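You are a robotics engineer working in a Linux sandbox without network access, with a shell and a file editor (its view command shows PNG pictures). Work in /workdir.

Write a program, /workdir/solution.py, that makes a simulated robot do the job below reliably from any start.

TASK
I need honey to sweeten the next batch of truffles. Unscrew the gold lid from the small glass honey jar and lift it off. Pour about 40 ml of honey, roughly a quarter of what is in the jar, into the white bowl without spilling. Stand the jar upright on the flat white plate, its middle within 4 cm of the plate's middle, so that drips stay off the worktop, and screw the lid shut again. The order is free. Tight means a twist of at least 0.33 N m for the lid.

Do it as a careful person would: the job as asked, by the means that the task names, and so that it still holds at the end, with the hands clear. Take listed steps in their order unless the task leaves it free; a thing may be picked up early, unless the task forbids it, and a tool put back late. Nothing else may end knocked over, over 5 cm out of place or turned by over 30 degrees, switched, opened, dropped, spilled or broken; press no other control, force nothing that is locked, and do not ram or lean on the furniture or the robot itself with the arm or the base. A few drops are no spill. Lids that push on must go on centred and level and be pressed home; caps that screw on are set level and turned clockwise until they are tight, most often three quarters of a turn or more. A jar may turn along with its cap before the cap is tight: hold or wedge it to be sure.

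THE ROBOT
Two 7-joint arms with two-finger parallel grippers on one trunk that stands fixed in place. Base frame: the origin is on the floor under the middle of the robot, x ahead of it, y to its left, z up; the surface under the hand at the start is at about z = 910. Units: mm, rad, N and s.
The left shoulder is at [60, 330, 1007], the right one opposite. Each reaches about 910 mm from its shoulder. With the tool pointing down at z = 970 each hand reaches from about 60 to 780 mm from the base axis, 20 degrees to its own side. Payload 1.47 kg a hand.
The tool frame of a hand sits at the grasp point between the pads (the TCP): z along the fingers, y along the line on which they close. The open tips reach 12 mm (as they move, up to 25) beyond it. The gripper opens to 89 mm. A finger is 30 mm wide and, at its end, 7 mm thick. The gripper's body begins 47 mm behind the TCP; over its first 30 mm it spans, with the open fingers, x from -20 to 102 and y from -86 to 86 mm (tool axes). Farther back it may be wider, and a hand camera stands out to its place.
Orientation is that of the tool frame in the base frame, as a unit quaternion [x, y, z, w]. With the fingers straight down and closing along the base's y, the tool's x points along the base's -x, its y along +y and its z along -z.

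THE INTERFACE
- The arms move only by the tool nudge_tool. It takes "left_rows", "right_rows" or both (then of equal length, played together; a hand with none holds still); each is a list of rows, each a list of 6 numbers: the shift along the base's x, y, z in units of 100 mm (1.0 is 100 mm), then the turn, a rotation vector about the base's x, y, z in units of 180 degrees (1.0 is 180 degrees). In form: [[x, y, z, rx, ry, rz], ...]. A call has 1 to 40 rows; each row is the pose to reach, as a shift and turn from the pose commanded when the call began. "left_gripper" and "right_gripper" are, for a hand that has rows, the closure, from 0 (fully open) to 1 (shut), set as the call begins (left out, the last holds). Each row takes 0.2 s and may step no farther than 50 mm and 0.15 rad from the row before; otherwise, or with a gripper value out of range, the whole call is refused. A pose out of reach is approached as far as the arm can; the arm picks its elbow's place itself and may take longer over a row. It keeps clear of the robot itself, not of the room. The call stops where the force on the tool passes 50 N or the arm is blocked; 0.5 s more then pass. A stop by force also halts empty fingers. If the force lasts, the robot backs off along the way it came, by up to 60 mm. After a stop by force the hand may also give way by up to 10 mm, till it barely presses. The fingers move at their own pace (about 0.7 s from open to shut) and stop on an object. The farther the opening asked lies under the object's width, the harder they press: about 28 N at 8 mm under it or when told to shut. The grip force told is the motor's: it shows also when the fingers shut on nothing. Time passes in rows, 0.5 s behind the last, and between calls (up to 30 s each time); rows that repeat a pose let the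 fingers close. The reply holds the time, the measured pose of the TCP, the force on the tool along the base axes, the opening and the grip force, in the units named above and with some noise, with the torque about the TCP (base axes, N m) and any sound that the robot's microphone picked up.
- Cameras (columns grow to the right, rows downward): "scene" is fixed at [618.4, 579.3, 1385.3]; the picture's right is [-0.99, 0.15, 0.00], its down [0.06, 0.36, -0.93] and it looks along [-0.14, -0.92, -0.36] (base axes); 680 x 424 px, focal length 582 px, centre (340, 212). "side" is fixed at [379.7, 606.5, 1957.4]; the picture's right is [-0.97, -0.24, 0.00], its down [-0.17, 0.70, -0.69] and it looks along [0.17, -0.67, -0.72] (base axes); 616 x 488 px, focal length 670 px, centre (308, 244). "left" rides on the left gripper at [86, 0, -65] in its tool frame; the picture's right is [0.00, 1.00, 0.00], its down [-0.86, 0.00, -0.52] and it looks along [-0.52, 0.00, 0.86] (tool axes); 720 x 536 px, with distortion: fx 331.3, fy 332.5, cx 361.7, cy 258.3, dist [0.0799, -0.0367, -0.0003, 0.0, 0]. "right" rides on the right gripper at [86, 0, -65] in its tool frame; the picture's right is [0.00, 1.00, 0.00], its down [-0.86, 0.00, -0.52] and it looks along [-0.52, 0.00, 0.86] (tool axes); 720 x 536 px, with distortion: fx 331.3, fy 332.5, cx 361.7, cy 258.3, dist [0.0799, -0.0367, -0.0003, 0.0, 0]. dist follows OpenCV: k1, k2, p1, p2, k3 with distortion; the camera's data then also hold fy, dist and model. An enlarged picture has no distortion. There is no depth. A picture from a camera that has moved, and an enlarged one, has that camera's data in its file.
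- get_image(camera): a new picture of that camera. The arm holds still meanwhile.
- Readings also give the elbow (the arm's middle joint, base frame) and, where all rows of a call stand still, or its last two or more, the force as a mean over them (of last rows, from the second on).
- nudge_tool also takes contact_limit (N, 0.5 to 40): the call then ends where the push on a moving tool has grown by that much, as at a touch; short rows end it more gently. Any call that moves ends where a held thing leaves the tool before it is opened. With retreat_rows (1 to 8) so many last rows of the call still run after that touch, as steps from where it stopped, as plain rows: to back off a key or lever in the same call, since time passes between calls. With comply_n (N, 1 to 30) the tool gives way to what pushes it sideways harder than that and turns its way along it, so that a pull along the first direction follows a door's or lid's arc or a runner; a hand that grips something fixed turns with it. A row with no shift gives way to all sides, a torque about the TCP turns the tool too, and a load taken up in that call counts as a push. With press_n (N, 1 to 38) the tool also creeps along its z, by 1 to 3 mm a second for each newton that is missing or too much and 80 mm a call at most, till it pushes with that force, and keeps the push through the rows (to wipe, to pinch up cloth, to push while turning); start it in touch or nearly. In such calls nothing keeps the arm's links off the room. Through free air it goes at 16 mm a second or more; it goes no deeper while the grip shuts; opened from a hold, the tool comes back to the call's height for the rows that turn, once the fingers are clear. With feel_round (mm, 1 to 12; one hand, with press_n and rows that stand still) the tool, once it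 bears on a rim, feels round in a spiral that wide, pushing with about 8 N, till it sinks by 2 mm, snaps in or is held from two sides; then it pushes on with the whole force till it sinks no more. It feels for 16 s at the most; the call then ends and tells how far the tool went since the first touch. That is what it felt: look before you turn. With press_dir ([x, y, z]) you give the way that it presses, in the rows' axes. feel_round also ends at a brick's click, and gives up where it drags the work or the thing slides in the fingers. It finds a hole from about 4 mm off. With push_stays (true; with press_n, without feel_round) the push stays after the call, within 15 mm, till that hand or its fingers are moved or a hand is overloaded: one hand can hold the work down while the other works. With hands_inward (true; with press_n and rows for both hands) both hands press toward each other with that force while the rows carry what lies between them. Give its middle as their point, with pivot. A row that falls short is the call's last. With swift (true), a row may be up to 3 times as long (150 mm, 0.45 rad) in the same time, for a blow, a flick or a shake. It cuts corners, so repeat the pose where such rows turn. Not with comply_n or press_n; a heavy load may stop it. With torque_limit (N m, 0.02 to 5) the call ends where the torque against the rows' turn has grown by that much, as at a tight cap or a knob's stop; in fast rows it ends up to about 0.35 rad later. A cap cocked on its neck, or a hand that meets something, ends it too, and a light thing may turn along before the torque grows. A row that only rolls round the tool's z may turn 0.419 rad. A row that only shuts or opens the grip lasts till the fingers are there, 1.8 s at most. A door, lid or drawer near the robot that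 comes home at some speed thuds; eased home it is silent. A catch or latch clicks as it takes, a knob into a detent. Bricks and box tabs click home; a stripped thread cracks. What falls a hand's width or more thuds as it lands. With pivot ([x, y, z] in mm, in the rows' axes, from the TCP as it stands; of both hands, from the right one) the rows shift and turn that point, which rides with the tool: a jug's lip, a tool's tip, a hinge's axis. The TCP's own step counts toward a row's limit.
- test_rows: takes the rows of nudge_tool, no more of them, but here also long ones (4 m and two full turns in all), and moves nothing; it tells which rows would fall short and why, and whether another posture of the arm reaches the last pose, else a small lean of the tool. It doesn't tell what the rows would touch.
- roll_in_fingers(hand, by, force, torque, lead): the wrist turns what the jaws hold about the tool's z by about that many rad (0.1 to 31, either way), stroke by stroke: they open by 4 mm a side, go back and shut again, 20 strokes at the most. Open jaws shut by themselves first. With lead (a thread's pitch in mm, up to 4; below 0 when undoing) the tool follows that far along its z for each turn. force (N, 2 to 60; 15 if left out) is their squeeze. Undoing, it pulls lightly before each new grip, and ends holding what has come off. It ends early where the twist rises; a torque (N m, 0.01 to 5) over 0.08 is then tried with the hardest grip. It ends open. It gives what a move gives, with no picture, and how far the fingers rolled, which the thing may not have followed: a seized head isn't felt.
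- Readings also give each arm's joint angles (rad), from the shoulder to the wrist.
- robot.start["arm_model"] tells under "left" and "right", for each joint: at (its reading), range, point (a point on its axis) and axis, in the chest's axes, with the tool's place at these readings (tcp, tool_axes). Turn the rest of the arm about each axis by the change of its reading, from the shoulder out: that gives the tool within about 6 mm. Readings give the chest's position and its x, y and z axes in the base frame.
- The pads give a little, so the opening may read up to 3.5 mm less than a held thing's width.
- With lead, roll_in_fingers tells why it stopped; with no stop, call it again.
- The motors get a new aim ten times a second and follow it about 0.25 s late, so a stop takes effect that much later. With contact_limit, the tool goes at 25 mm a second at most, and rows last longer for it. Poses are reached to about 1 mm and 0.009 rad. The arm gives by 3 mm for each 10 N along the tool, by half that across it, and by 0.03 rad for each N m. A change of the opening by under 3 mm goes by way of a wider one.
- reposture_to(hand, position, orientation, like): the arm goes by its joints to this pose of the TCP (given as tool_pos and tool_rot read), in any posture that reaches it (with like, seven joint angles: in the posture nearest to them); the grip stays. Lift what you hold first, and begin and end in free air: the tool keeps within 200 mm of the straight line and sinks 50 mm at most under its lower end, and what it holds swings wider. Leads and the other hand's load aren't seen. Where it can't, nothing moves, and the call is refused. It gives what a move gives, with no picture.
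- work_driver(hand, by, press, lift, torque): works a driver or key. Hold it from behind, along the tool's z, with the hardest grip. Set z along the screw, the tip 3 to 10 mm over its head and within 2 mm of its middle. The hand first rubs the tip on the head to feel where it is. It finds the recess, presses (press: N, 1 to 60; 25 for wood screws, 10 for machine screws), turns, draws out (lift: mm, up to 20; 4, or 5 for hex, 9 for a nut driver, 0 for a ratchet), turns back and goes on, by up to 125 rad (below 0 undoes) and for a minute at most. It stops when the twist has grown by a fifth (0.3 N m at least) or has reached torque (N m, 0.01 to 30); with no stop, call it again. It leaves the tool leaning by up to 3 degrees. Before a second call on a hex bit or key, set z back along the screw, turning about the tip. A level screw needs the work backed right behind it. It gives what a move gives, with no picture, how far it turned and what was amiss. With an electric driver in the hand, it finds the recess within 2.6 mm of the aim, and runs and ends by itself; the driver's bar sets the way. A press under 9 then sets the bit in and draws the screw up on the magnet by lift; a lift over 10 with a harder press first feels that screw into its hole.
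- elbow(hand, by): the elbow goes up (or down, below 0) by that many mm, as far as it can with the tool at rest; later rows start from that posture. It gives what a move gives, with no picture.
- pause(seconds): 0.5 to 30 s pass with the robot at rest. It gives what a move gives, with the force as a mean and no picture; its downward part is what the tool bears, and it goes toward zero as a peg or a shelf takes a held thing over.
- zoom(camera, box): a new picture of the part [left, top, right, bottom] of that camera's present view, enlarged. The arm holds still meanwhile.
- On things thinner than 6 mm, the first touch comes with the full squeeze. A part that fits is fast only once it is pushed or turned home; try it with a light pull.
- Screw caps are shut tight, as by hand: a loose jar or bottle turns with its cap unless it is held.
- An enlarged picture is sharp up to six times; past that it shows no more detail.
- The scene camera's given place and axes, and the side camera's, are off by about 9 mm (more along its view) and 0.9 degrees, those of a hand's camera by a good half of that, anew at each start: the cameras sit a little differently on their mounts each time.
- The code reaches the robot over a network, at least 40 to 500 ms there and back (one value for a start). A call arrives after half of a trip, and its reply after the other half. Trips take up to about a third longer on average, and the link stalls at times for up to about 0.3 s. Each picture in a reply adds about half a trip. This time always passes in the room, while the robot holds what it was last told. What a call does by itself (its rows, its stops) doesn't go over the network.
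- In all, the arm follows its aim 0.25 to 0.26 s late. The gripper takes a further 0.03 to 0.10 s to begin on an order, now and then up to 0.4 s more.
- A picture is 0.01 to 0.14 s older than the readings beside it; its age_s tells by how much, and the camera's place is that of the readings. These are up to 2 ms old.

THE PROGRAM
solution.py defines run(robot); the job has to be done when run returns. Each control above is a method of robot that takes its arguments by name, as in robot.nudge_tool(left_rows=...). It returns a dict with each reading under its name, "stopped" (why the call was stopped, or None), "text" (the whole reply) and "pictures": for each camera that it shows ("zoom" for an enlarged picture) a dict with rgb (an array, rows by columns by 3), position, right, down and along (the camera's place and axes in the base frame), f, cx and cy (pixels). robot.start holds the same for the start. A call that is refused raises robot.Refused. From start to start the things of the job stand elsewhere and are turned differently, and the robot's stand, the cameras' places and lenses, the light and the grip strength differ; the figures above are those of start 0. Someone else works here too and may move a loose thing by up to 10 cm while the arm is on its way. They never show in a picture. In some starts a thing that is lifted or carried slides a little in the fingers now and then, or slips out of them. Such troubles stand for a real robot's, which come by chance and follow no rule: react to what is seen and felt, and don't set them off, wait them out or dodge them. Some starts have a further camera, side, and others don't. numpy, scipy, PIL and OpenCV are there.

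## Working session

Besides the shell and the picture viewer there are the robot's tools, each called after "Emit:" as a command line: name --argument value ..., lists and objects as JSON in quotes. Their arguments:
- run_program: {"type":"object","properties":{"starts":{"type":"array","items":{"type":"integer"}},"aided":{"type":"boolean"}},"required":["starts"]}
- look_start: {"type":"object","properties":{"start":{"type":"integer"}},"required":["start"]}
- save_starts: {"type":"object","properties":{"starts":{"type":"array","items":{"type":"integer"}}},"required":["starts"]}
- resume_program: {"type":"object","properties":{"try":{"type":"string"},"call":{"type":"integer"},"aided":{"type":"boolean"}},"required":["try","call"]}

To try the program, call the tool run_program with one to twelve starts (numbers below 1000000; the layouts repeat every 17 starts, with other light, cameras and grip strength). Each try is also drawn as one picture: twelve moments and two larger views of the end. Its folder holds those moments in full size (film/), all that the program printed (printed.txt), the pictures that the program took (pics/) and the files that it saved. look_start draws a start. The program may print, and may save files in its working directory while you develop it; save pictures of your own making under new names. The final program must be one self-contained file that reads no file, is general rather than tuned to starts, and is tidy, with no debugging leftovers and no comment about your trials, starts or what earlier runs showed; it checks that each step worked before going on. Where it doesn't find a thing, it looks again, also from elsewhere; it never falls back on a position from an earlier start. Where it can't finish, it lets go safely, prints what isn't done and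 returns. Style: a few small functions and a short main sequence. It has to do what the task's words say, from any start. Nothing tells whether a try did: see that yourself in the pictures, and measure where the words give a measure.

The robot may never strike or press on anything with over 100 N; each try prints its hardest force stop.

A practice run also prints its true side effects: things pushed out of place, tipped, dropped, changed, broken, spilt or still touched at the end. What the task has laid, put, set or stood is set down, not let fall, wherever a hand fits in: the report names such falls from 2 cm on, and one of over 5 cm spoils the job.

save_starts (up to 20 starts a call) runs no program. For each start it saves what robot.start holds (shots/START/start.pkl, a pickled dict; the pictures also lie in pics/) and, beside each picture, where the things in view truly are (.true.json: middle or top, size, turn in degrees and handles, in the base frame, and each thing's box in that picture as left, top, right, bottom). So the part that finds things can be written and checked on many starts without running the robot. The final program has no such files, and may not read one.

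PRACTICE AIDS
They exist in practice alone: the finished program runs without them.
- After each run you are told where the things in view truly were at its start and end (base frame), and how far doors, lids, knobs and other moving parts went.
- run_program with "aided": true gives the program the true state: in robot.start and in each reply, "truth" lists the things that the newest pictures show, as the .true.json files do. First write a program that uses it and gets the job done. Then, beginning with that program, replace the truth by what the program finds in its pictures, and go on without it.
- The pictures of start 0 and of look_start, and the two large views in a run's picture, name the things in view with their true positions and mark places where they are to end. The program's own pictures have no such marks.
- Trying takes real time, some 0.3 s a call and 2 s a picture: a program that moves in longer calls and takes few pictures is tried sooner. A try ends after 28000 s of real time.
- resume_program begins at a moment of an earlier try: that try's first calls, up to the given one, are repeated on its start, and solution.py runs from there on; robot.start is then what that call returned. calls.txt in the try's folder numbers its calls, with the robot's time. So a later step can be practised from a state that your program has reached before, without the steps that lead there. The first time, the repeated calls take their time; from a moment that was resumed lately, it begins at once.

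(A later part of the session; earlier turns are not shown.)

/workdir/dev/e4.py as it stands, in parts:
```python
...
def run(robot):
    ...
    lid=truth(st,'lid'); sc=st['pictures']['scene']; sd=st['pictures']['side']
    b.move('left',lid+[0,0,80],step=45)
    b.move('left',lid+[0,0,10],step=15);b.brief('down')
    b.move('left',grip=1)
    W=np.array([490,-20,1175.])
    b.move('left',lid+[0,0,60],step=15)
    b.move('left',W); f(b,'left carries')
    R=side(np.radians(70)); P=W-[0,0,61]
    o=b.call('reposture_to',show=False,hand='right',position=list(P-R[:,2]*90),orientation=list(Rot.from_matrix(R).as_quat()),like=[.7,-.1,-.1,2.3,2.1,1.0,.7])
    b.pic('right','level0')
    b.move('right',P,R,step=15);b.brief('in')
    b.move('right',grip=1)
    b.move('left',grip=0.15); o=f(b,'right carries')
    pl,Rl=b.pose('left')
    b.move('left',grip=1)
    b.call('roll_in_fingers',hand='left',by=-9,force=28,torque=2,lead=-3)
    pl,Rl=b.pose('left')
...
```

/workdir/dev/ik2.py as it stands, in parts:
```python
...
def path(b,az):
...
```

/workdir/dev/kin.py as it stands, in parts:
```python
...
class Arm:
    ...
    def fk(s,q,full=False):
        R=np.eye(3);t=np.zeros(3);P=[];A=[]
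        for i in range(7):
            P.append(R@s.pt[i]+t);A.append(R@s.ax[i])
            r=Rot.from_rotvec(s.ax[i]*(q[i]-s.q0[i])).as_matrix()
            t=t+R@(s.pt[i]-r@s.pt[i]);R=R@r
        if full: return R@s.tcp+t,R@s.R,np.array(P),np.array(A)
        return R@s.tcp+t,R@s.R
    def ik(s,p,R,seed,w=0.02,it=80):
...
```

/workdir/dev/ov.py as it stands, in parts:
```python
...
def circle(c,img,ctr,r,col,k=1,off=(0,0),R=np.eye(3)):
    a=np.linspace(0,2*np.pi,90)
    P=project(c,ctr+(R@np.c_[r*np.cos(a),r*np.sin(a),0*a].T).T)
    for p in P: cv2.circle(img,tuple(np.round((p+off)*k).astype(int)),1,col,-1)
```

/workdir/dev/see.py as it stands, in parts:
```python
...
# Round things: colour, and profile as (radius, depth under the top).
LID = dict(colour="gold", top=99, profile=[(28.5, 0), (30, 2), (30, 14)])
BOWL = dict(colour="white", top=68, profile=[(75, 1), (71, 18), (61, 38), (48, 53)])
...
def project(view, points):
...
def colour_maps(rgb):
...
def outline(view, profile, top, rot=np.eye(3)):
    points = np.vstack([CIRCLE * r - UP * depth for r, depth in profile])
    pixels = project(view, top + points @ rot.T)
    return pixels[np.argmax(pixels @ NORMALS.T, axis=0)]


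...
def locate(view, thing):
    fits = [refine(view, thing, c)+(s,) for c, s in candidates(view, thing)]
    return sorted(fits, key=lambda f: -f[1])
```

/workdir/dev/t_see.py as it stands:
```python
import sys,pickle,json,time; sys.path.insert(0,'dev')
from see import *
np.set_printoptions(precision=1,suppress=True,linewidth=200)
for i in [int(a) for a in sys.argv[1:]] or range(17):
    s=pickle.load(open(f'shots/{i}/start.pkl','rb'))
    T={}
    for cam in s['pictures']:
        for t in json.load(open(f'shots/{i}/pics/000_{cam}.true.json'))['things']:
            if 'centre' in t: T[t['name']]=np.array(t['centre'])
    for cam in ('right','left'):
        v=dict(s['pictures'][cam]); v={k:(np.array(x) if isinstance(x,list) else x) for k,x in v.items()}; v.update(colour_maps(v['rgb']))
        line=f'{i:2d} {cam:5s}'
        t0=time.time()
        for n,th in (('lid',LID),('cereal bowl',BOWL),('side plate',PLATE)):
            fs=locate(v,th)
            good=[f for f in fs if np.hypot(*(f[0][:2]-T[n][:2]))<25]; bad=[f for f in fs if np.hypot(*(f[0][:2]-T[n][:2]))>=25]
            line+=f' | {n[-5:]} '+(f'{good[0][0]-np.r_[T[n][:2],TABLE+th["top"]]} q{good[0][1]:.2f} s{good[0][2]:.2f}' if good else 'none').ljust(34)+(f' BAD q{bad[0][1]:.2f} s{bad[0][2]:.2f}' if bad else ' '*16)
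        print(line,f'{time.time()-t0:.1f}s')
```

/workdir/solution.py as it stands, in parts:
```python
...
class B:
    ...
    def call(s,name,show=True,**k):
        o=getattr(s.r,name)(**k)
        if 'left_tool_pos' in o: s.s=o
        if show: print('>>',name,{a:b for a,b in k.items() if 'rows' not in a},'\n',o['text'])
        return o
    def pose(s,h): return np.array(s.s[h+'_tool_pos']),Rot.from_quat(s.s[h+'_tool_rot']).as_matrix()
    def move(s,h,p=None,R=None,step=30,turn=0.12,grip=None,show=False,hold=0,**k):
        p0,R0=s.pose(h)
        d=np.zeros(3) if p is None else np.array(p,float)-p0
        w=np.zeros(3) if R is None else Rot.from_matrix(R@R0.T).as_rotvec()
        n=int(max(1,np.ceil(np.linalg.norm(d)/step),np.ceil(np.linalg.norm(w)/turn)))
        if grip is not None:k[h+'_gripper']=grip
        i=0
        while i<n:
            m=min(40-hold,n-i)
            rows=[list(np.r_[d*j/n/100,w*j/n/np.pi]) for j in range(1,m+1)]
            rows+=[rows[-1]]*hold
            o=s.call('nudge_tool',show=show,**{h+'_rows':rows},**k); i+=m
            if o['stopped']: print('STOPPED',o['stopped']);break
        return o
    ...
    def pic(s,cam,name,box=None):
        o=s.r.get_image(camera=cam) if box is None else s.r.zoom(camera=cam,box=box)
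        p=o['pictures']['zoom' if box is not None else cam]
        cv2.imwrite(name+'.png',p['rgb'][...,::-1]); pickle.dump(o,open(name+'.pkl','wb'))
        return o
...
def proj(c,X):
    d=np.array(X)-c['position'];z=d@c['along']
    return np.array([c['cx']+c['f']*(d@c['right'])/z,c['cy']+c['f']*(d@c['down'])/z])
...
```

```bash
cd /workdir; python3 - <<'E'
import re
s=open('dev/t_see.py').read()
s=s.replace("    for cam in ('right','left'):","    for k,p in zip(('lid','cereal bowl','side plate'),POS[i%17]): T[k]=np.array(p,float)\n    for cam in ('right','left'):")
s=s.replace("for i in [int","from pos import POS\nfor i in [int")
open('dev/t_see.py','w').write(s)
txt="0 (549,−85)/(729,−58)/(621,−382); 1 (466,−222)/(694,−143)/(576,−410); 2 (402,−87)/(399,53)/(723,−168); 3 (544,−209)/(738,45)/(564,−429); 4 (660,−301)/(516,−8)/(440,−487); 5 (458,−223)/(617,−114)/(540,−480); 6 (532,−170)/(552,23)/(612,−373); 7 (335,−434)/(626,−335)/(440,−592); 8 (678,−222)/(669,−22)/(444,−423); 9 (703,−160)/(524,−163)/(495,−429); 10 (622,−242)/(480,−29)/(588,−415); 11 (730,−232)/(594,−33)/(540,−483); 12 (447,−173)/(754,−77)/(469,−379); 13 (647,−144)/(486,33)/(536,−353); 14 (443,−270)/(578,−52)/(540,−458); 15 (725,−85)/(477,−50)/(583,−388); 16 (690,−237)/(682,−45)/(445,−353)".replace('−','-')
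P=[[eval(x) for x in re.findall(r'\([^)]*\)',t)] for t in txt.split(';')]
open('dev/pos.py','w').write('POS='+repr(P)+'\n')
E
python3 dev/t_see.py
```

```text
 0 right | lid [ 9.5  9.5 -9.8] q0.77 s0.99       BAD q0.06 s0.70 |  bowl none                               BAD q0.03 s0.64 | plate [-0.6  2.9 -0.5] q1.00 s1.00       BAD q0.09 s0.30 0.1s
 0 left  | lid [10.3 -3.5 -8.4] q0.81 s0.99       BAD q0.19 s0.45 |  bowl [-2.2  1.6  4.9] q0.94 s0.87       BAD q0.00 s0.54 | plate [-2.3  3.2  5.2] q0.93 s1.00       BAD q0.22 s0.35 0.1s
 1 right | lid [-1.   2.7 -1.6] q0.69 s0.99       BAD q0.01 s0.59 |  bowl [-16.5  -0.2  14.1] q0.66 s0.88    BAD q0.00 s0.70 | plate [-14.2   1.9  15.8] q0.62 s0.99    BAD q0.17 s0.43 0.1s
 1 left  | lid [  8.7 -14.  -17.1] q0.44 s0.99                    |  bowl [-3.  -5.  -6.5] q0.88 s0.96       BAD q0.17 s0.46 | plate [-2.4 -3.8 -3.9] q0.80 s0.92       BAD q0.08 s0.31 0.1s
 2 right | lid [  7.5   2.9 -15.7] q0.55 s0.98    BAD q0.28 s0.40 |  bowl [ 1.8 -1.1 -6.3] q0.81 s0.79       BAD q0.22 s0.87 | plate [ 0.  -2.3 -8.3] q0.90 s0.96       BAD q0.14 s0.31 0.2s
 2 left  | lid [  3.9  -9.2 -14.1] q0.65 s0.99    BAD q0.21 s0.52 |  bowl [-0.2 -2.9 -5. ] q0.96 s0.88       BAD q0.19 s0.50 | plate [-4.  -0.9  1.3] q0.79 s0.58       BAD q0.18 s0.48 0.1s
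 3 right | lid [ 17.6   1.7 -18.6] q0.40 s0.99    BAD q0.13 s0.47 |  bowl none                               BAD q0.15 s0.67 | plate [ 1.  -1.1 -2.1] q0.87 s0.87       BAD q0.25 s0.33 0.2s
 3 left  | lid [-1.6 -8.6 -2.3] q0.67 s0.95       BAD q0.03 s0.33 |  bowl [-11.1  -2.3   1.6] q0.94 s0.84    BAD q0.18 s0.47 | plate [-7.7 -2.7  6.1] q0.43 s0.44       BAD q0.12 s0.33 0.1s
 4 right | lid [  8.4   7.2 -12.1] q0.68 s0.98    BAD q0.07 s0.42 |  bowl [-9.5  4.4  3.9] q0.83 s0.89       BAD q0.01 s0.56 | plate [-8.9  6.5  2.4] q0.99 s1.00       BAD q0.19 s0.58 0.2s
 4 left  | lid none                               BAD q0.14 s0.51 |  bowl [-6.8 -2.6 -2. ] q0.99 s0.85       BAD q0.12 s0.45 | plate none                               BAD q0.19 s0.43 0.2s
 5 right | lid [  3.3   8.2 -12. ] q0.65 s0.99    BAD q0.43 s0.69 |  bowl none                               BAD q0.24 s0.54 | plate [-5.5  3.6 -5. ] q0.96 s1.00       BAD q0.29 s0.42 0.2s
 5 left  | lid [ 4.9 -8.4 -4.3] q0.59 s0.83       BAD q0.00 s0.34 |  bowl [-4.2 -3.1  4.3] q0.97 s0.86       BAD q0.25 s0.56 | plate [-5.7  1.2  8.2] q0.45 s0.55       BAD q0.14 s0.35 0.1s
 6 right | lid [  9.5  -4.5 -10.3] q0.75 s0.99    BAD q0.19 s0.44 |  bowl none                               BAD q0.33 s0.44 | plate [-5.  -7.6  3.1] q0.99 s1.00       BAD q0.28 s0.33 0.2s
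 6 left  | lid [  7.5 -10.2   1. ] q0.79 s0.98    BAD q0.26 s0.41 |  bowl [-5.  -4.1 15.5] q0.68 s0.92       BAD q0.19 s0.46 | plate [-10.2   1.4  19.7] q0.41 s0.87    BAD q0.07 s0.33 0.2s
 7 right | lid [ 11.5   9.3 -14.8] q0.60 s0.99    BAD q0.21 s0.49 |  bowl [ 5.4  9.6 -0.6] q0.97 s0.93       BAD q0.14 s0.47 | plate [ 6.6 10.9 -2.7] q0.99 s1.00       BAD q0.22 s0.43 0.2s
 7 left  | lid none                               BAD q0.05 s0.97 |  bowl [-12.7   8.4   2.6] q0.47 s0.51    BAD q0.18 s0.40 | plate none                               BAD q0.33 s0.51 0.2s
 8 right | lid [ 21.5   0.7 -15. ] q0.55 s0.96    BAD q0.42 s0.50 |  bowl none                               BAD q0.01 s0.54 | plate [2.5 0.3 0.3] q1.00 s0.98          BAD q0.07 s0.38 0.1s
 8 left  | lid none                               BAD q0.19 s0.44 |  bowl [-7.5 -4.1  7.3] q0.92 s0.76       BAD q0.22 s0.49 | plate [-6.1 -5.8  2.6] q0.40 s0.37       BAD q0.14 s0.38 0.2s
 9 right | lid none                               BAD q0.01 s0.45 |  bowl [ 4.5 -0.8 -3.7] q0.90 s0.99       BAD q0.01 s0.57 | plate [ 6.   0.2 -2.1] q0.99 s0.99       BAD q0.11 s0.33 0.2s
 9 left  | lid [ 1.5 -6.6 -2.8] q0.43 s0.59       BAD q0.17 s0.42 |  bowl [ 0.9 -4.1 -3.4] q0.97 s0.99       BAD q0.18 s0.41 | plate [-1.8  0.2  1.8] q0.39 s0.35       BAD q0.13 s0.37 0.2s
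10 right | lid [13.4 -6.8 -4.1] q0.93 s0.96       BAD q0.00 s0.45 |  bowl [-1.4 -7.9  8.3] q0.75 s0.88       BAD q0.00 s0.67 | plate [-5.3 -5.7  9.4] q0.87 s1.00       BAD q0.12 s0.43 0.2s
10 left  | lid [  7.7 -11.8 -10.3] q0.77 s0.98    BAD q0.29 s0.56 |  bowl [-0.6 -0.8  2.1] q0.99 s0.99       BAD q0.25 s0.49 | plate [-1.1 -0.4  0. ] q0.47 s0.45       BAD q0.01 s0.45 0.1s
11 right | lid none                               BAD q0.42 s0.68 |  bowl [ 4.  -5.6 -3.4] q0.65 s0.69       BAD q0.21 s0.70 | plate [ 2.2 -2.8 -5.7] q0.87 s0.86       BAD q0.12 s0.39 0.2s
11 left  | lid [-16.3   0.5  -1. ] q0.46 s0.47                    |  bowl [-2.4 -3.3 -8.4] q0.86 s0.99       BAD q0.31 s0.59 | plate [-5.7  5.  -3.7] q0.52 s0.57       BAD q0.11 s0.35 0.1s
12 right | lid [ 6.6 -3.5 -6.6] q0.75 s0.99       BAD q0.00 s0.44 |  bowl none                               BAD q0.06 s0.37 | plate [-1.6 -6.3  5.6] q0.95 s1.00       BAD q0.15 s0.34 0.2s
12 left  | lid [ 12.4 -12.9  -5.1] q0.83 s0.99    BAD q0.33 s0.41 |  bowl [ 4.4 -6.9  3.5] q0.91 s0.81       BAD q0.28 s0.64 | plate [ 4.1 -6.   7.7] q0.59 s0.79       BAD q0.12 s0.38 0.2s
13 right | lid [ 17.6   3.2 -14.9] q0.53 s0.97    BAD q0.33 s0.69 |  bowl [-2.3 -3.1 -0.9] q0.85 s0.75       BAD q0.02 s0.55 | plate [-1.5 -1.6  0.1] q1.00 s1.00       BAD q0.22 s0.54 0.2s
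13 left  | lid none                               BAD q0.00 s0.48 |  bowl [ 6.1 -0.1  5.2] q0.96 s1.00       BAD q0.00 s0.47 | plate [ 1.1  9.8 15.1] q0.32 s0.45       BAD q0.18 s0.34 0.1s
14 right | lid [  2.6  -4.1 -16. ] q0.53 s0.99    BAD q0.42 s0.68 |  bowl [-7.5 -6.1 -3.5] q0.78 s0.74       BAD q0.07 s0.45 | plate [-9.7 -5.2 -2.2] q0.99 s1.00       BAD q0.24 s0.42 0.2s
14 left  | lid [  2.6 -11.6 -17.1] q0.56 s0.98                    |  bowl [-7.2 -1.7 -4.3] q0.97 s0.97       BAD q0.23 s0.50 | plate [-11.4   3.5  -2.1] q0.41 s0.45    BAD q0.15 s0.36 0.2s
15 right | lid [ 14.6   3.3 -17.9] q0.54 s0.96    BAD q0.35 s0.68 |  bowl [-7.7 -3.7 -0.2] q0.99 s1.00       BAD q0.01 s0.59 | plate [-8.1 -1.8  2.3] q0.92 s0.96       BAD q0.13 s0.36 0.2s
15 left  | lid [19.6 -7.4 -6.2] q0.90 s0.85       BAD q0.35 s0.48 |  bowl [-2.  -1.8  7.4] q0.92 s0.79       BAD q0.21 s0.60 | plate [-2.   0.5  8.2] q0.61 s0.81       BAD q0.15 s0.35 0.2s
16 right | lid [21.8  9.8 -7.1] q0.83 s0.94       BAD q0.00 s0.44 |  bowl none                               BAD q0.01 s0.53 | plate [5.9 4.9 4.8] q0.96 s0.99          BAD q0.33 s0.32 0.1s
16 left  | lid [ 11.3 -10.5  -3.3] q0.56 s0.88    BAD q0.22 s0.57 |  bowl [ 0.7 -3.8  5.3] q0.96 s0.70       BAD q0.25 s0.52 | plate [ 3.1 -3.2  7.2] q0.43 s0.50       BAD q0.12 s0.42 0.2s
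```

```bash
cd /workdir; cat > dev/t2.py <<'E'
import sys,pickle,json,time; sys.path.insert(0,'dev')
from see import *
from pos import POS
def mk(p):
    v={k:(np.array(x) if isinstance(x,list) else x) for k,x in p.items()}; v.update(colour_maps(v['rgb'])); return v
tiles=[]
def tile(v,top,half=40):
    u=project(v,top).round().astype(int); k=400//(2*half)
    out=[]
    for im in (v['rgb'][...,::-1], np.repeat(np.clip(v['gold']*255,0,255).astype(np.uint8)[...,None],3,2)):
        im=np.pad(im,((100,100),(100,100),(0,0)))
        c=cv2.resize(im[u[1]-half+100:u[1]+half+100,u[0]-half+100:u[0]+half+100],(400,400),interpolation=cv2.INTER_CUBIC).copy()
        for p in outline(v,LID['profile'],top): cv2.circle(c,tuple(((p-u+half+.5)*400/(2*half)).round().astype(int)),1,(255,0,0),-1)
        out.append(c)
    tiles.append(np.vstack(out))
v=mk(pickle.load(open('runs/002_start0/above.pkl','rb'))['pictures']['right']); print(locate(v,LID)[0]); tile(v,np.array([549,-85,1009.]),90)
for i in (0,7,13):
    v=mk(pickle.load(open(f'shots/{i}/start.pkl','rb'))['pictures']['right']); tile(v,np.r_[POS[i][0],1009.],45)
cv2.imwrite('dev/m.png',np.hstack(tiles))
E
python3 dev/t2.py
```

```text
(array([ 553.60788677,  -82.91132907, 1002.05252518]), np.float64(0.7585424430365945), np.float32(0.9876639))
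```

View /workdir/dev/m.png

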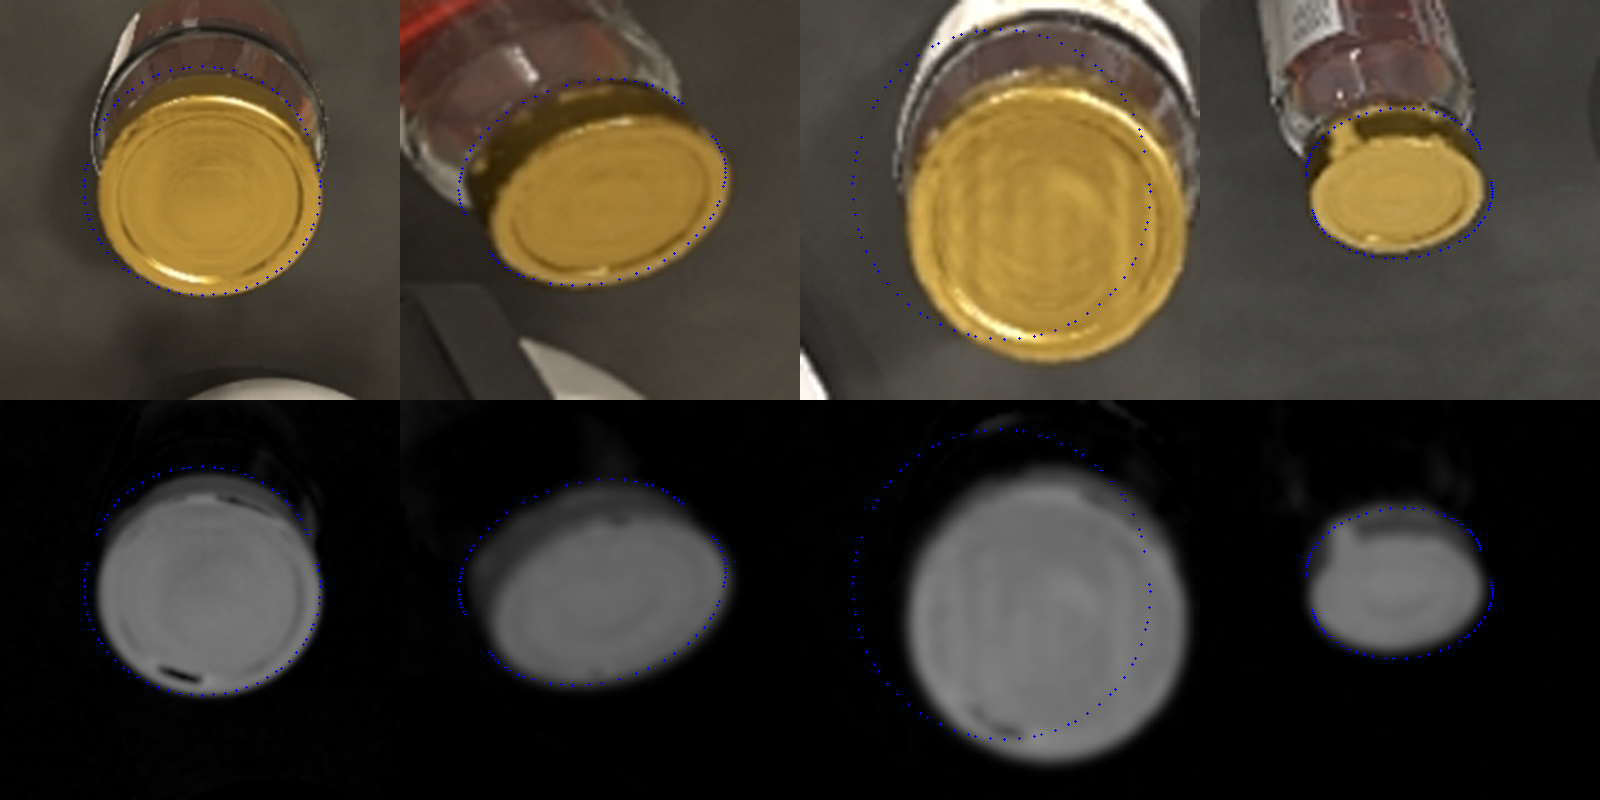

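```bash
cd /workdir; sed -i 's/profile=\[(28.5, 0), (30, 2), (30, 14)\]/profile=[(29, 1)]/' dev/see.py; python3 dev/t_see.py | cut -c1-66,118-170; python3 dev/t2.py
```

```text
 0 right | lid [ 5.4  5.8 -5. ] q0.92 s0.99       BAD q0.53 s0.68 3 s0.64 | plate [-0.6  2.9 -0.5] q1.00 s1.00       BA
 0 left  | lid [0.9 0.6 0.8] q0.94 s0.99          BAD q0.06 s0.43 0 s0.54 | plate [-2.3  3.2  5.2] q0.93 s1.00       BA
 1 right | lid [-10.6   1.    8.6] q0.81 s0.99    BAD q0.61 s0.67 0 s0.70 | plate [-14.2   1.9  15.8] q0.62 s0.99    BA
 1 left  | lid [ 0.9 -6.5 -7.8] q0.76 s0.98                       7 s0.46 | plate [-2.4 -3.8 -3.9] q0.80 s0.92       BA
 2 right | lid [  4.9   0.9 -10.7] q0.72 s0.97    BAD q0.25 s0.41 2 s0.87 | plate [ 0.  -2.3 -8.3] q0.90 s0.96       BA
 2 left  | lid [ 0.8 -4.  -7.1] q0.81 s0.98       BAD q0.32 s0.50 9 s0.50 | plate [-4.  -0.9  1.3] q0.79 s0.58       BA
 3 right | lid [ 4.5 -0.7 -7.3] q0.92 s0.99       BAD q0.54 s0.67 5 s0.67 | plate [ 1.  -1.1 -2.1] q0.87 s0.87       BA
 3 left  | lid [-3.7 -7.4 -0.6] q0.65 s0.94       BAD q0.36 s0.32 8 s0.47 | plate [-7.7 -2.7  6.1] q0.43 s0.44       BA
 4 right | lid [-4.2  6.1 -2.8] q0.97 s0.98       BAD q0.28 s0.67 1 s0.56 | plate [-8.9  6.5  2.4] q0.99 s1.00       BA
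 4 left  | lid none                               BAD q0.19 s0.49 2 s0.45 | plate none                               BA
 5 right | lid [-0.8  4.7 -6.4] q0.85 s0.99       BAD q0.59 s0.68 4 s0.54 | plate [-5.5  3.6 -5. ] q0.96 s1.00       BA
 5 left  | lid [-3.8 -1.8 -7.7] q0.34 s0.82       BAD q0.00 s0.33 5 s0.56 | plate [-5.7  1.2  8.2] q0.45 s0.55       BA
 6 right | lid [ 2.5 -6.5 -4.4] q0.97 s0.99       BAD q0.48 s0.68 3 s0.44 | plate [-5.  -7.6  3.1] q0.99 s1.00       BA
 6 left  | lid [-3.8 -3.1 11.9] q0.79 s0.98       BAD q0.02 s0.49 9 s0.46 | plate [-10.2   1.4  19.7] q0.41 s0.87    BA
 7 right | lid [ 6.2  9.5 -2. ] q0.79 s0.99       BAD q0.39 s0.67 4 s0.47 | plate [ 6.6 10.9 -2.7] q0.99 s1.00       BA
 7 left  | lid none                               BAD q0.22 s0.44 8 s0.40 | plate none                               BA
 8 right | lid [ 0.3 -1.4 -1. ] q0.98 s0.96       BAD q0.39 s0.67 1 s0.54 | plate [2.5 0.3 0.3] q1.00 s0.98          BA
 8 left  | lid none                               BAD q0.02 s0.53 2 s0.49 | plate [-6.1 -5.8  2.6] q0.40 s0.37       BA
 9 right | lid [ 23.    5.6 -17.3] q0.46 s0.95    BAD q0.53 s0.68 1 s0.57 | plate [ 6.   0.2 -2.1] q0.99 s0.99       BA
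 9 left  | lid [-2.1 -3.9  0.1] q0.43 s0.56       BAD q0.01 s0.55 8 s0.41 | plate [-1.8  0.2  1.8] q0.39 s0.35       BA
10 right | lid [-0.6 -7.4  5.5] q0.86 s0.96       BAD q0.60 s0.70 0 s0.67 | plate [-5.3 -5.7  9.4] q0.87 s1.00       BA
10 left  | lid [ 0.  -2.6 -1.5] q0.87 s0.98       BAD q0.07 s0.54 5 s0.49 | plate [-1.1 -0.4  0. ] q0.47 s0.45       BA
11 right | lid [ 1.7 -5.5 -5.5] q0.90 s0.95       BAD q0.49 s0.66 1 s0.70 | plate [ 2.2 -2.8 -5.7] q0.87 s0.86       BA
11 left  | lid [-20.2   4.9   0.3] q0.44 s0.45                    1 s0.59 | plate [-5.7  5.  -3.7] q0.52 s0.57       BA
12 right | lid [ 1.5 -5.5 -1. ] q0.97 s0.99       BAD q0.54 s0.68 6 s0.37 | plate [-1.6 -6.3  5.6] q0.95 s1.00       BA
12 left  | lid [ 8.3 -9.2  0.8] q1.00 s0.99       BAD q0.14 s0.34 8 s0.64 | plate [ 4.1 -6.   7.7] q0.59 s0.79       BA
13 right | lid [-0.7 -1.6 -2.1] q0.94 s0.97       BAD q0.51 s0.67 2 s0.55 | plate [-1.5 -1.6  0.1] q1.00 s1.00       BA
13 left  | lid none                               BAD q0.25 s0.46 0 s0.47 | plate [ 1.1  9.8 15.1] q0.32 s0.45       BA
14 right | lid [-6.4 -4.4 -4.1] q0.80 s0.99       BAD q0.51 s0.66 7 s0.45 | plate [-9.7 -5.2 -2.2] q0.99 s1.00       BA
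14 left  | lid [ -3.3  -4.1 -10. ] q0.70 s0.98                    3 s0.50 | plate [-11.4   3.5  -2.1] q0.41 s0.45    BA
15 right | lid [-6.5 -2.3 -3.5] q0.88 s0.96       BAD q0.37 s0.66 1 s0.59 | plate [-8.1 -1.8  2.3] q0.92 s0.96       BA
15 left  | lid [ 2.4 -2.6  3.6] q0.88 s0.86       BAD q0.61 s0.54 1 s0.60 | plate [-2.   0.5  8.2] q0.61 s0.81       BA
16 right | lid [6.5 6.1 2.9] q0.96 s0.94          BAD q0.18 s0.69 1 s0.53 | plate [5.9 4.9 4.8] q0.96 s0.99          BA
16 left  | lid none                               BAD q0.07 s0.53 5 s0.52 | plate [ 3.1 -3.2  7.2] q0.43 s0.50       BA
(array([ 551.70787332,  -83.01880965, 1005.60444246]), np.float64(0.8726412618846745), np.float32(0.9847657))
```

```bash
cd /workdir; cat > dev/ik3.py <<'E'
import sys; sys.path.insert(0,'dev')
from kin import *
from pos import POS
np.set_printoptions(precision=2,suppress=True,linewidth=200)
A=Arm('right')
def frame(a,t):
    a,t=np.radians([a,t]); z=np.array([np.sin(t)*np.cos(a),np.sin(t)*np.sin(a),-np.cos(t)]); x=np.array([np.cos(t)*np.cos(a),np.cos(t)*np.sin(a),np.sin(t)]); return np.c_[x,np.cross(z,x),z]
seed=[0,-.3,0,1.6,0,1.6,0]
for t in (0,10,20,30,40):
    out=[]
    for z in (1013,1075,1175,1250):
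        q=np.array(seed,float); best=0; lo=None
        for d in range(450,950,5):
            q,e=A.ik(np.array([60+d,-330,z]),frame(0,t),q)
            if e<1e-3: best=d
            else: break
        q=np.array(seed,float)
        for d in range(450,50,-10):
            q,e=A.ik(np.array([60+d,-330,z]),frame(0,t),q)
            if e<1e-3: lo=d
            else: break
        out.append((z,lo,best))
    print(t,out)
q,e=A.ik(np.array([470,-70,1175.]),frame(15,0),seed); print('W',q,e, A.fk(q,True)[2].round())
q,e=A.ik(np.array([400,-280,1250.]),frame(0,35),seed); print('home',q,e)
# watch poses
for b in [p[1] for p in POS]+[(340,120),(330,-20),(400,150),(830,-120),(790,130),(690,-390)]:
    s=f'{b}'
    for u in (45,60,75,90):
        R=frame(u,42); C=np.r_[b,925]-340*(R@[-np.sin(np.radians(15)),0,np.cos(np.radians(15))]); p=C-R@[86,0,-65]
        q,e=A.ik(p,R,[0.5,-.3,0,1.6,0,1.6,0],it=200); s+=f'  {u}:'+('X' if e>1e-3 else str(q.round(1))).ljust(38)
    print(s)
L=Arm('left')
def side2(az):
    z=np.array([np.cos(az),np.sin(az),0]); x=np.array([0,0,-1.]); return np.c_[x,np.cross(z,x),z]
print(L.ik(np.array([520,150,1114.]),side2(np.radians(-75)),[.576,-0.11,-0.042,2.304,2.105,0.955,0.768]))
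print(L.ik(np.array([480,170,1200.]),side2(np.radians(-75)),[.576,-0.11,-0.042,2.304,2.105,0.955,0.768]))
E
python3 dev/ik3.py
```

```text
0 [(1013, 60, 670), (1075, 60, 640), (1175, 60, 575), (1250, 60, 500)]
10 [(1013, 60, 720), (1075, 60, 690), (1175, 60, 630), (1250, 60, 560)]
20 [(1013, 70, 765), (1075, 60, 740), (1175, 60, 685), (1250, 60, 620)]
30 [(1013, 140, 810), (1075, 60, 790), (1175, 60, 740), (1250, 60, 685)]
40 [(1013, 210, 845), (1075, 140, 830), (1175, 60, 785), (1250, 60, 740)]
W [ 0.21  0.11  0.39  1.31 -0.04  1.73  0.33] 7.188227430863966e-06 [[  60. -330. 1007.]
 [  60. -330. 1007.]
 [  92. -323. 1298.]
 [ 135. -293. 1293.]
 [ 407. -113. 1422.]
 [ 407. -113. 1422.]
 [ 470.  -70. 1325.]]
home [ 0.03 -0.8   0.1   2.11  0.    1.21  0.12] 0.00010323024066641059
(729, -58)  45:[ 0.6 -0.1 -0.4  2.   0.5  0.7 -0.9]    60:[ 0.5  0.1 -0.6  1.7  0.8  1.1 -1.4]    75:[ 0.3  0.4 -0.6  1.3  1.   1.5 -1.6]    90:X                                     
(694, -143)  45:[ 0.7 -0.3 -0.6  2.1  0.4  0.8 -1. ]    60:[ 0.6 -0.  -0.8  1.8  0.7  1.2 -1.5]    75:[ 0.3  0.4 -0.8  1.3  1.   1.6 -1.7]    90:X                                     
(399, 53)  45:[ 0.7 -1.1  0.2  2.7  0.2  0.8 -0. ]    60:[ 0.7 -1.  -0.1  2.6  0.2  0.8 -0.5]    75:[ 0.8 -0.8 -0.3  2.5  0.3  0.9 -0.9]    90:[ 0.9 -0.6 -0.5  2.3  0.4  1.1 -1.3]  
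(738, 45)  45:[ 0.6 -0.  -0.2  1.9  0.5  0.6 -0.7]    60:[ 0.5  0.2 -0.3  1.7  0.7  0.9 -1.2]    75:[ 0.4  0.5 -0.4  1.2  0.9  1.3 -1.4]    90:X                                     
(516, -8)  45:[ 0.6 -0.8 -0.1  2.6  0.1  0.7 -0.4]    60:[ 0.7 -0.7 -0.4  2.4  0.3  0.8 -0.8]    75:[ 0.8 -0.5 -0.6  2.2  0.4  1.  -1.3]    90:[ 0.8 -0.1 -0.7  1.8  0.7  1.4 -1.7]  
(617, -114)  45:[ 0.6 -0.6 -0.5  2.4  0.2  0.7 -0.8]    60:[ 0.7 -0.4 -0.7  2.1  0.4  1.  -1.2]    75:[ 0.7  0.  -0.9  1.7  0.8  1.4 -1.7]    90:[ 0.3  0.4 -0.8  1.3  1.   1.8 -1.9]  
(552, 23)  45:[ 0.7 -0.7 -0.1  2.5  0.2  0.6 -0.4]    60:[ 0.7 -0.5 -0.4  2.3  0.4  0.8 -0.9]    75:[ 0.8 -0.3 -0.6  2.1  0.6  1.  -1.3]    90:[ 0.7  0.1 -0.6  1.7  0.8  1.4 -1.7]  
(626, -335)  45:[ 0.7 -0.6 -1.   2.1  0.2  1.1 -1.2]    60:[ 1.3 -0.2 -1.8  1.7  0.5  1.4 -1.6]    75:[ 0.   0.6 -1.1  1.2  1.2  2.1 -2. ]    90:X                                     
(669, -22)  45:[ 0.7 -0.3 -0.3  2.2  0.4  0.6 -0.7]    60:[ 0.7 -0.1 -0.5  2.   0.6  0.9 -1.2]    75:[ 0.5  0.2 -0.6  1.6  0.8  1.3 -1.6]    90:[ 0.3  0.6 -0.5  1.   1.   1.7 -1.7]  
(524, -163)  45:[ 0.5 -1.  -0.5  2.6  0.1  0.9 -0.7]    60:[ 0.6 -0.8 -0.7  2.3  0.2  1.1 -1.1]    75:[ 0.8 -0.5 -0.9  2.   0.4  1.3 -1.5]    90:[ 0.7  0.2 -1.2  1.6  0.8  1.8 -2. ]  
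(480, -29)  45:[ 0.6 -1.  -0.1  2.7  0.1  0.8 -0.3]    60:[ 0.7 -0.9 -0.4  2.5  0.2  0.9 -0.8]    75:[ 0.8 -0.6 -0.6  2.3  0.3  1.1 -1.2]    90:[ 0.8 -0.3 -0.8  2.   0.5  1.4 -1.6]  
(594, -33)  45:[ 0.6 -0.6 -0.3  2.4  0.2  0.6 -0.6]    60:[ 0.7 -0.4 -0.5  2.2  0.4  0.9 -1.1]    75:[ 0.7 -0.1 -0.7  1.9  0.7  1.2 -1.5]    90:[ 0.5  0.3 -0.7  1.5  0.9  1.6 -1.8]  
(754, -77)  45:[ 0.6 -0.1 -0.5  1.9  0.6  0.8 -1. ]    60:[ 0.5  0.2 -0.6  1.6  0.8  1.2 -1.4]    75:[ 0.2  0.6 -0.5  1.1  1.   1.6 -1.6]    90:X                                     
(486, 33)  45:[ 0.7 -0.9 -0.   2.6  0.1  0.7 -0.2]    60:[ 0.7 -0.8 -0.3  2.5  0.3  0.8 -0.7]    75:[ 0.8 -0.6 -0.5  2.3  0.4  1.  -1.2]    90:[ 0.8 -0.2 -0.6  2.   0.6  1.3 -1.6]  
(578, -52)  45:[ 0.6 -0.7 -0.3  2.5  0.2  0.7 -0.6]    60:[ 0.7 -0.5 -0.5  2.3  0.4  0.9 -1. ]    75:[ 0.7 -0.2 -0.7  2.   0.6  1.2 -1.5]    90:[ 0.6  0.2 -0.8  1.6  0.9  1.6 -1.8]  
(477, -50)  45:[ 0.6 -1.1 -0.2  2.7  0.1  0.8 -0.4]    60:[ 0.7 -0.9 -0.4  2.5  0.2  0.9 -0.8]    75:[ 0.7 -0.7 -0.6  2.3  0.3  1.1 -1.2]    90:[ 0.8 -0.3 -0.8  2.   0.5  1.4 -1.6]  
(682, -45)  45:[ 0.7 -0.3 -0.4  2.2  0.4  0.7 -0.8]    60:[ 0.7 -0.1 -0.6  1.9  0.7  1.  -1.3]    75:[ 0.5  0.2 -0.6  1.5  0.9  1.4 -1.6]    90:[ 0.2  0.6 -0.5  0.9  1.   1.8 -1.7]  
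(340, 120)  45:[ 0.7 -1.   0.4  2.6  0.2  0.8  0.2]    60:[ 0.8 -1.   0.1  2.7  0.3  0.8 -0.3]    75:[ 0.9 -0.9 -0.1  2.6  0.4  0.8 -0.7]    90:[ 0.9 -0.7 -0.3  2.4  0.5  1.  -1.1]  
(330, -20)  45:[ 0.7 -1.5  0.1  2.8  0.2  1.2 -0. ]    60:[ 0.7 -1.4 -0.1  2.7  0.2  1.2 -0.5]    75:[ 0.7 -1.2 -0.4  2.6  0.2  1.2 -0.9]    90:[ 0.8 -0.9 -0.5  2.4  0.3  1.3 -1.2]  
(400, 150)  45:[ 0.7 -0.8  0.3  2.5  0.1  0.6  0.2]    60:[ 0.8 -0.7  0.1  2.5  0.3  0.6 -0.3]    75:[ 0.9 -0.6 -0.2  2.4  0.4  0.8 -0.8]    90:[ 0.9 -0.4 -0.4  2.2  0.6  1.  -1.3]  
(830, -120)  45:[ 0.4  0.2 -0.5  1.6  0.8  1.  -1.2]    60:[ 0.2  0.5 -0.5  1.1  1.   1.4 -1.4]    75:X                                       90:X                                     
(790, 130)  45:[ 0.5  0.3 -0.1  1.6  0.4  0.6 -0.6]    60:[ 0.4  0.4 -0.1  1.3  0.7  0.9 -1. ]    75:[ 0.3  0.8 -0.2  0.6  0.8  1.4 -1.1]    90:X                                     
(690, -390)  45:[ 1.3 -0.2 -1.8  1.7  0.6  1.2 -1.5]    60:[ 0.   0.6 -1.1  1.2  1.2  1.9 -1.9]    75:X                                       90:X                                     
(array([ 0.3 , -0.12, -0.41,  2.32,  1.63,  1.42,  0.92]), np.float64(3.042374085403184e-06))
(array([ 0.32, -0.38, -0.43,  2.33,  1.5 ,  1.35,  1.15]), np.float64(2.4143894502609935e-05))
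```

```bash
cd /workdir; cat > dev/main.py <<'E'
import cv2
import numpy as np
from scipy.ndimage import map_coordinates
from scipy.optimize import least_squares
from scipy.spatial.transform import Rotation

CAPPER, HOLDER = "right", "left"
SHOULDER = {"left": np.array([60.0, 330.0]), "right": np.array([60.0, -330.0])}
CAMERA = np.array([86.0, 0.0, -65.0])
CLEAR_RAY = np.array([-0.26, 0.0, 0.966])
UP = np.array([0.0, 0.0, 1.0])
TABLE = 910.0

LID = dict(name="jar", colour="gold", top=99, profile=[(28.8, 1)])
BOWL = dict(name="bowl", colour="white", top=68, profile=[(75, 1), (71, 18), (61, 38), (48, 53)])
PLATE = dict(name="plate", colour="white", top=20, profile=[(99.5, 1)])

WORK = np.array([470.0, -70.0, 1171.0])
HOLD_DEPTH = 57.0
HOLDER_WAIT = np.array([520.0, 150.0, 1114.0])
SEARCH = [(560, -250), (560, -20), (500, -470), (720, -150), (400, -100), (380, -400), (680, 80)]

ANGLES = np.linspace(0, 2 * np.pi, 72, endpoint=False)
NORMALS = np.c_[np.cos(ANGLES), np.sin(ANGLES)]
CIRCLE = np.array([[np.cos(a), np.sin(a), 0] for a in np.linspace(0, 2 * np.pi, 180, endpoint=False)])


class Failure(Exception):
    pass


def rolled(rot, degrees):
    return rot @ Rotation.from_euler("z", degrees, degrees=True).as_matrix()


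def frame(azimuth, lean):
    return Rotation.from_euler("ZYX", [azimuth, -lean, 180], degrees=True).as_matrix()


def side_frame(azimuth):
    return rolled(frame(azimuth, 90), 180)


def bearing(hand, point):
    d = np.asarray(point)[:2] - SHOULDER[hand]
    return np.degrees(np.arctan2(d[1], d[0])), np.linalg.norm(d)


def project(view, points):
    d = np.asarray(points, float) - view["position"]
    depth = np.maximum(d @ view["along"], 1.0)
    x, y = d @ view["right"] / depth, d @ view["down"] / depth
    r2 = np.minimum(x * x + y * y, 2.2)
    k = 1 + view["dist"][0] * r2 + view["dist"][1] * r2 ** 2
    return np.stack([view["cx"] + view["f"] * x * k, view["cy"] + view["fy"] * y * k], -1)


def colour_maps(rgb):
    img = cv2.GaussianBlur(rgb.astype(np.float32), (0, 0), 0.7) + 1
    grey = img.mean(2)
    usable = (grey > np.median(grey)) & (img.max(2) < 250)
    img /= np.median(img[usable] / grey[usable][:, None], axis=0)
    gold = np.maximum(img[..., :2].min(2) - img[..., 2], 0)
    return dict(white=img.min(2) / 255, is_white=np.clip((img.min(2) - 90) / 50, 0, 1),
                gold=gold / 160, is_gold=np.clip((gold / (img.max(2) + 20) - 0.2) / 0.15, 0, 1))


def sample(image, pixels, outside=np.nan):
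    return map_coordinates(image, [pixels[..., 1], pixels[..., 0]], order=1, cval=outside)


def outline(view, profile, top, rot=np.eye(3)):
    points = np.vstack([CIRCLE * radius - UP * depth for radius, depth in profile])
    pixels = project(view, top + points @ rot.T)
    return pixels[np.argmax(pixels @ NORMALS.T, axis=0)]


def edges(image, pixels, reach):
    steps = np.arange(-reach - 1, reach + 1.1, 0.25)
    values = sample(image, pixels[:, None] + steps[:, None] * NORMALS[:, None])
    drop = np.nan_to_num(values[:, :-8] - values[:, 8:])
    return pixels + steps[4:-4][drop.argmax(1), None] * NORMALS, drop.max(1) > 0.07


def fit_outline(image, model, guess, spread):
    params = guess = np.array(guess, float)
    for reach in (12, 6, 4):
        found, seen = edges(image, model(params), reach)
        if seen.sum() < 15:
            return params, 0.0
        fit = least_squares(
            lambda d: np.r_[((model(guess + d) - found) * NORMALS).sum(1)[seen], d / spread],
            params - guess, loss="cauchy", max_nfev=20)
        params = guess + fit.x
    return params, np.sum(np.abs(fit.fun[:seen.sum()]) < 1.2) / len(seen)


def candidates(view, thing, height, cell=3.0):
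    xs, ys = np.arange(200, 950, cell), np.arange(-800, 350, cell)
    grid = np.stack(np.broadcast_arrays(xs[:, None], ys, height), -1)
    mask = sample(view["is_" + thing["colour"]], project(view, grid), 0.3)
    radius = thing["profile"][0][0] / cell
    size = int(radius) + 8
    gap = np.hypot(*np.mgrid[-size:size + 1, -size:size + 1]) - radius
    inner, outer = (gap > -7) & (gap < -1), (gap > 2) & (gap < 7)
    score = cv2.filter2D(mask, -1, inner / inner.sum() - outer / outer.sum())
    for _ in range(3):
        i, j = np.unravel_index(score.argmax(), score.shape)
        yield grid[i, j], score[i, j]
        cv2.circle(score, (int(j), int(i)), int(radius), 0, -1)


def locate(view, thing, height=None, need=0.5):
    height = height or TABLE + thing["top"]
    best = None
    for guess, score in candidates(view, thing, height):
        top, match = fit_outline(view[thing["colour"]], lambda p: outline(view, thing["profile"], p),
                                 guess, [50, 50, 3])
        quality = score * match * np.exp(-((top[2] - height) / 30) ** 2)
        log("cand", thing["name"], top, round(score, 2), round(match, 2), round(quality, 2))
        if quality > need:
            best, need = top, quality
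    return best


class Rig:
    def __init__(self, robot):
        self.robot, self.state = robot, robot.start
        self.camera_shift = np.zeros(3)

    def do(self, control, **args):
        self.state = getattr(self.robot, control)(**args)
        return self.state

    def pose(self, hand):
        return (np.array(self.state[hand + "_tool_pos"]),
                Rotation.from_quat(self.state[hand + "_tool_rot"]).as_matrix())

    def steer(self, hand, pos, rot=None, step=35, turn=0.14, **options):
        here, now = self.pose(hand)
        shift = pos - here
        twist = np.zeros(3) if rot is None else Rotation.from_matrix(rot @ now.T).as_rotvec()
        count = int(max(np.linalg.norm(shift) / step, np.linalg.norm(twist) / turn)) + 1
        rows = np.outer(np.arange(1, min(count, 40) + 1) / count, np.r_[shift / 100, twist / np.pi])
        return self.do("nudge_tool", **{hand + "_rows": rows.tolist()}, **options)["stopped"]

    def move(self, hand, pos, rot=None, **options):
        for _ in range(3):
            stopped = self.steer(hand, pos, rot, **options)
            if stopped:
                raise Failure(f"the {hand} hand was stopped: {stopped}")
            here, now = self.pose(hand)
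            if np.linalg.norm(here - pos) < 4 and (rot is None or np.linalg.norm(now - rot) < 0.04):
                return
        raise Failure(f"the {hand} hand does not reach {np.round(pos)}")

    def reposture(self, hand, pos, rot, like):
        self.do("reposture_to", hand=hand, position=list(pos), like=like,
                orientation=list(Rotation.from_matrix(rot).as_quat()))

    def grip(self, hand, closure):
        self.do("nudge_tool", **{hand + "_rows": [[0.0] * 6], hand + "_gripper": closure})
        return self.state[hand + "_width"]

    def look(self, hand=CAPPER):
        picture = self.do("get_image", camera=hand)["pictures"][hand]
        view = {key: np.asarray(value) for key, value in picture.items()}
        if hand == CAPPER:
            view["position"] = view["position"] + self.pose(hand)[1] @ self.camera_shift
        return {**view, **colour_maps(view["rgb"])}


def viewpoint(spot, rot, distance=340):
    return np.r_[spot[:2], TABLE + 15] - rot @ (distance * CLEAR_RAY + CAMERA)


def find(rig, thing, hint, frame_for):
    for spot in ([] if hint is None else [hint]) + SEARCH:
        rot = frame_for(spot)
        rig.steer(CAPPER, viewpoint(spot, rot), rot)
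        top = locate(rig.look(), thing)
        if top is not None:
            return top
    raise Failure(f"the {thing['name']} was not found")


def survey_frame(spot):
    return frame(bearing(CAPPER, spot)[0], 35)


def watch_frame(spot):
    return frame(np.interp(spot[0], [400, 800], [85, 55]), 42)


def lean_for(point, margin=0):
    return float(np.clip((bearing(CAPPER, point)[1] + margin - 580) / 5, 0, 40))


def grip_point(top, rot):
    lean = np.hypot(*rot[:2, 2])
    return top + UP * (8 * lean - 7) - 10 * rot[:, 2]


def hover_over_lid(rig, top):
    rot = frame(bearing(CAPPER, top)[0], lean_for(top))
    hover = grip_point(top, rot) - 70 * rot[:, 2]
    rig.move(CAPPER, hover, rot)
    seen = []
    for roll in (-90, 90, 0):
        rig.move(CAPPER, hover, rolled(rot, roll), turn=0.3)
        seen.append(locate(rig.look(), LID))
        log(roll, seen[-1], rig.pose(CAPPER)[0])
    middle = (seen[0] + seen[1]) / 2
    middle = middle + rot[:, 2] * (TABLE + LID["top"] - middle[2]) / rot[2, 2]
    shifts = [rolled(rot, roll).T @ (middle - s) for roll, s in zip((-90, 90, 0), seen)]
    log("middle", middle, "shifts", shifts)
    rig.camera_shift += np.mean(shifts, axis=0)
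    return middle, rot


def pour_pose(bowl, tilt):
    azimuth, distance = bearing(HOLDER, bowl)
    rot = rolled(side_frame(azimuth - np.interp(distance, [350, 600, 880], [55, 40, 27])), -tilt)
    pos = bowl - rot @ [-54, 25, 0]
    pos[2] = np.interp(tilt, [0, 30, 60], [1114, 1105, 1080])
    return pos, rot


def log(*a):
    pass
E
cat > dev/dbg.py <<'E'

import pickle as _pk
np.set_printoptions(precision=1, suppress=True, linewidth=220)
def log(*a): print('   #', *a)
_do = Rig.do
_n = [0]
def _logged(self, control, **args):
    o = _do(self, control, **args); _n[0] += 1
    a = {k: (len(v) if 'rows' in k else v) for k, v in args.items() if k not in ('position', 'orientation', 'like')}
    s = f"[{_n[0]}] t{o['t']} {control} {a}"
    if control in ('get_image', 'zoom'):
        _pk.dump(o, open(f'v{_n[0]:03d}.pkl', 'wb'))
        print(s); return o
    for h in ('left', 'right'):
        s += f"\n      {h[0].upper()} p{o[h+'_tool_pos']} F{o.get(h+'_mean force', o[h+'_ft_force'])} T{o[h+'_ft_torque']} w{o[h+'_width']} g{o[h+'_grasp_force']} q{np.round(o[h+'_joint angles'],1)}"
    extra = [l for l in o['text'].split('\n') if not l.startswith(('t:', 'left_', 'right_', 'chest')) and 'joints allow' not in l]
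    print(s, *extra, sep='\n      ')
    return o
Rig.do = _logged
E
cat > dev/x1.py <<'E'

def run(robot):
    rig = Rig(robot)
    rig.reposture(HOLDER, HOLDER_WAIT + [0, 0, 60], side_frame(-75), [.3, -.1, -.4, 2.3, 1.6, 1.4, .9])
    rot = survey_frame(SEARCH[0])
    rig.reposture(CAPPER, viewpoint(SEARCH[0], rot), rot, [0, -.6, 0, 2, 0, 1.3, 0])
    top = find(rig, LID, None, survey_frame)
    v = rig.look(); bowl = locate(v, BOWL); plate = locate(v, PLATE)
    for i in range(3):
        rot = frame(bearing(CAPPER, top)[0], lean_for(top))
        rig.move(CAPPER, grip_point(top, rot) - 70 * rot[:, 2], rot)
        new = locate(rig.look(), LID)
        if new is None: new = find(rig, LID, top, survey_frame)
        d = np.linalg.norm(new - top); top = new
        if d < 20: break
    top, rot = hover_over_lid(rig, top)
    if rig.steer(CAPPER, grip_point(top, rot), rot, step=6, contact_limit=10): return
    locate(rig.look(), LID)
    rig.grip(CAPPER, 1)
    locate(rig.look(), LID)
    lean = lean_for(top)
    if not rig.steer(CAPPER, grip_point(top, rot) + 95 * UP, step=20):
        rig.look()
        rot = frame(15, lean)
        if not rig.steer(CAPPER, grip_point(WORK, rot), rot):
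            locate(rig.look(), LID, WORK[2])
            rig.move(HOLDER, WORK - UP * HOLD_DEPTH - 90 * side_frame(-75)[:, 2], side_frame(-75))
            rig.look(HOLDER)
    rig.do('pause', seconds=2)
    rig.look()
E
cat dev/main.py dev/dbg.py dev/x1.py > solution.py; python3 -c "
exec(open('solution.py').read())
print(frame(0,30),side_frame(-75),pour_pose(np.array([729,-58,978.]),70),viewpoint(SEARCH[0],survey_frame(SEARCH[0])))"
```

```text
[[ 0.9 -0.   0.5]
 [ 0.  -1.  -0. ]
 [ 0.5  0.  -0.9]] [[-0.   1.   0.3]
 [ 0.   0.3 -1. ]
 [-1.  -0.  -0. ]] (array([ 676.6,  -85.8, 1080. ]), array([[-0.8,  0.3,  0.5],
       [-0.4,  0.2, -0.9],
       [-0.3, -0.9, -0. ]])) [ 412.7 -273.6 1142.2]
```

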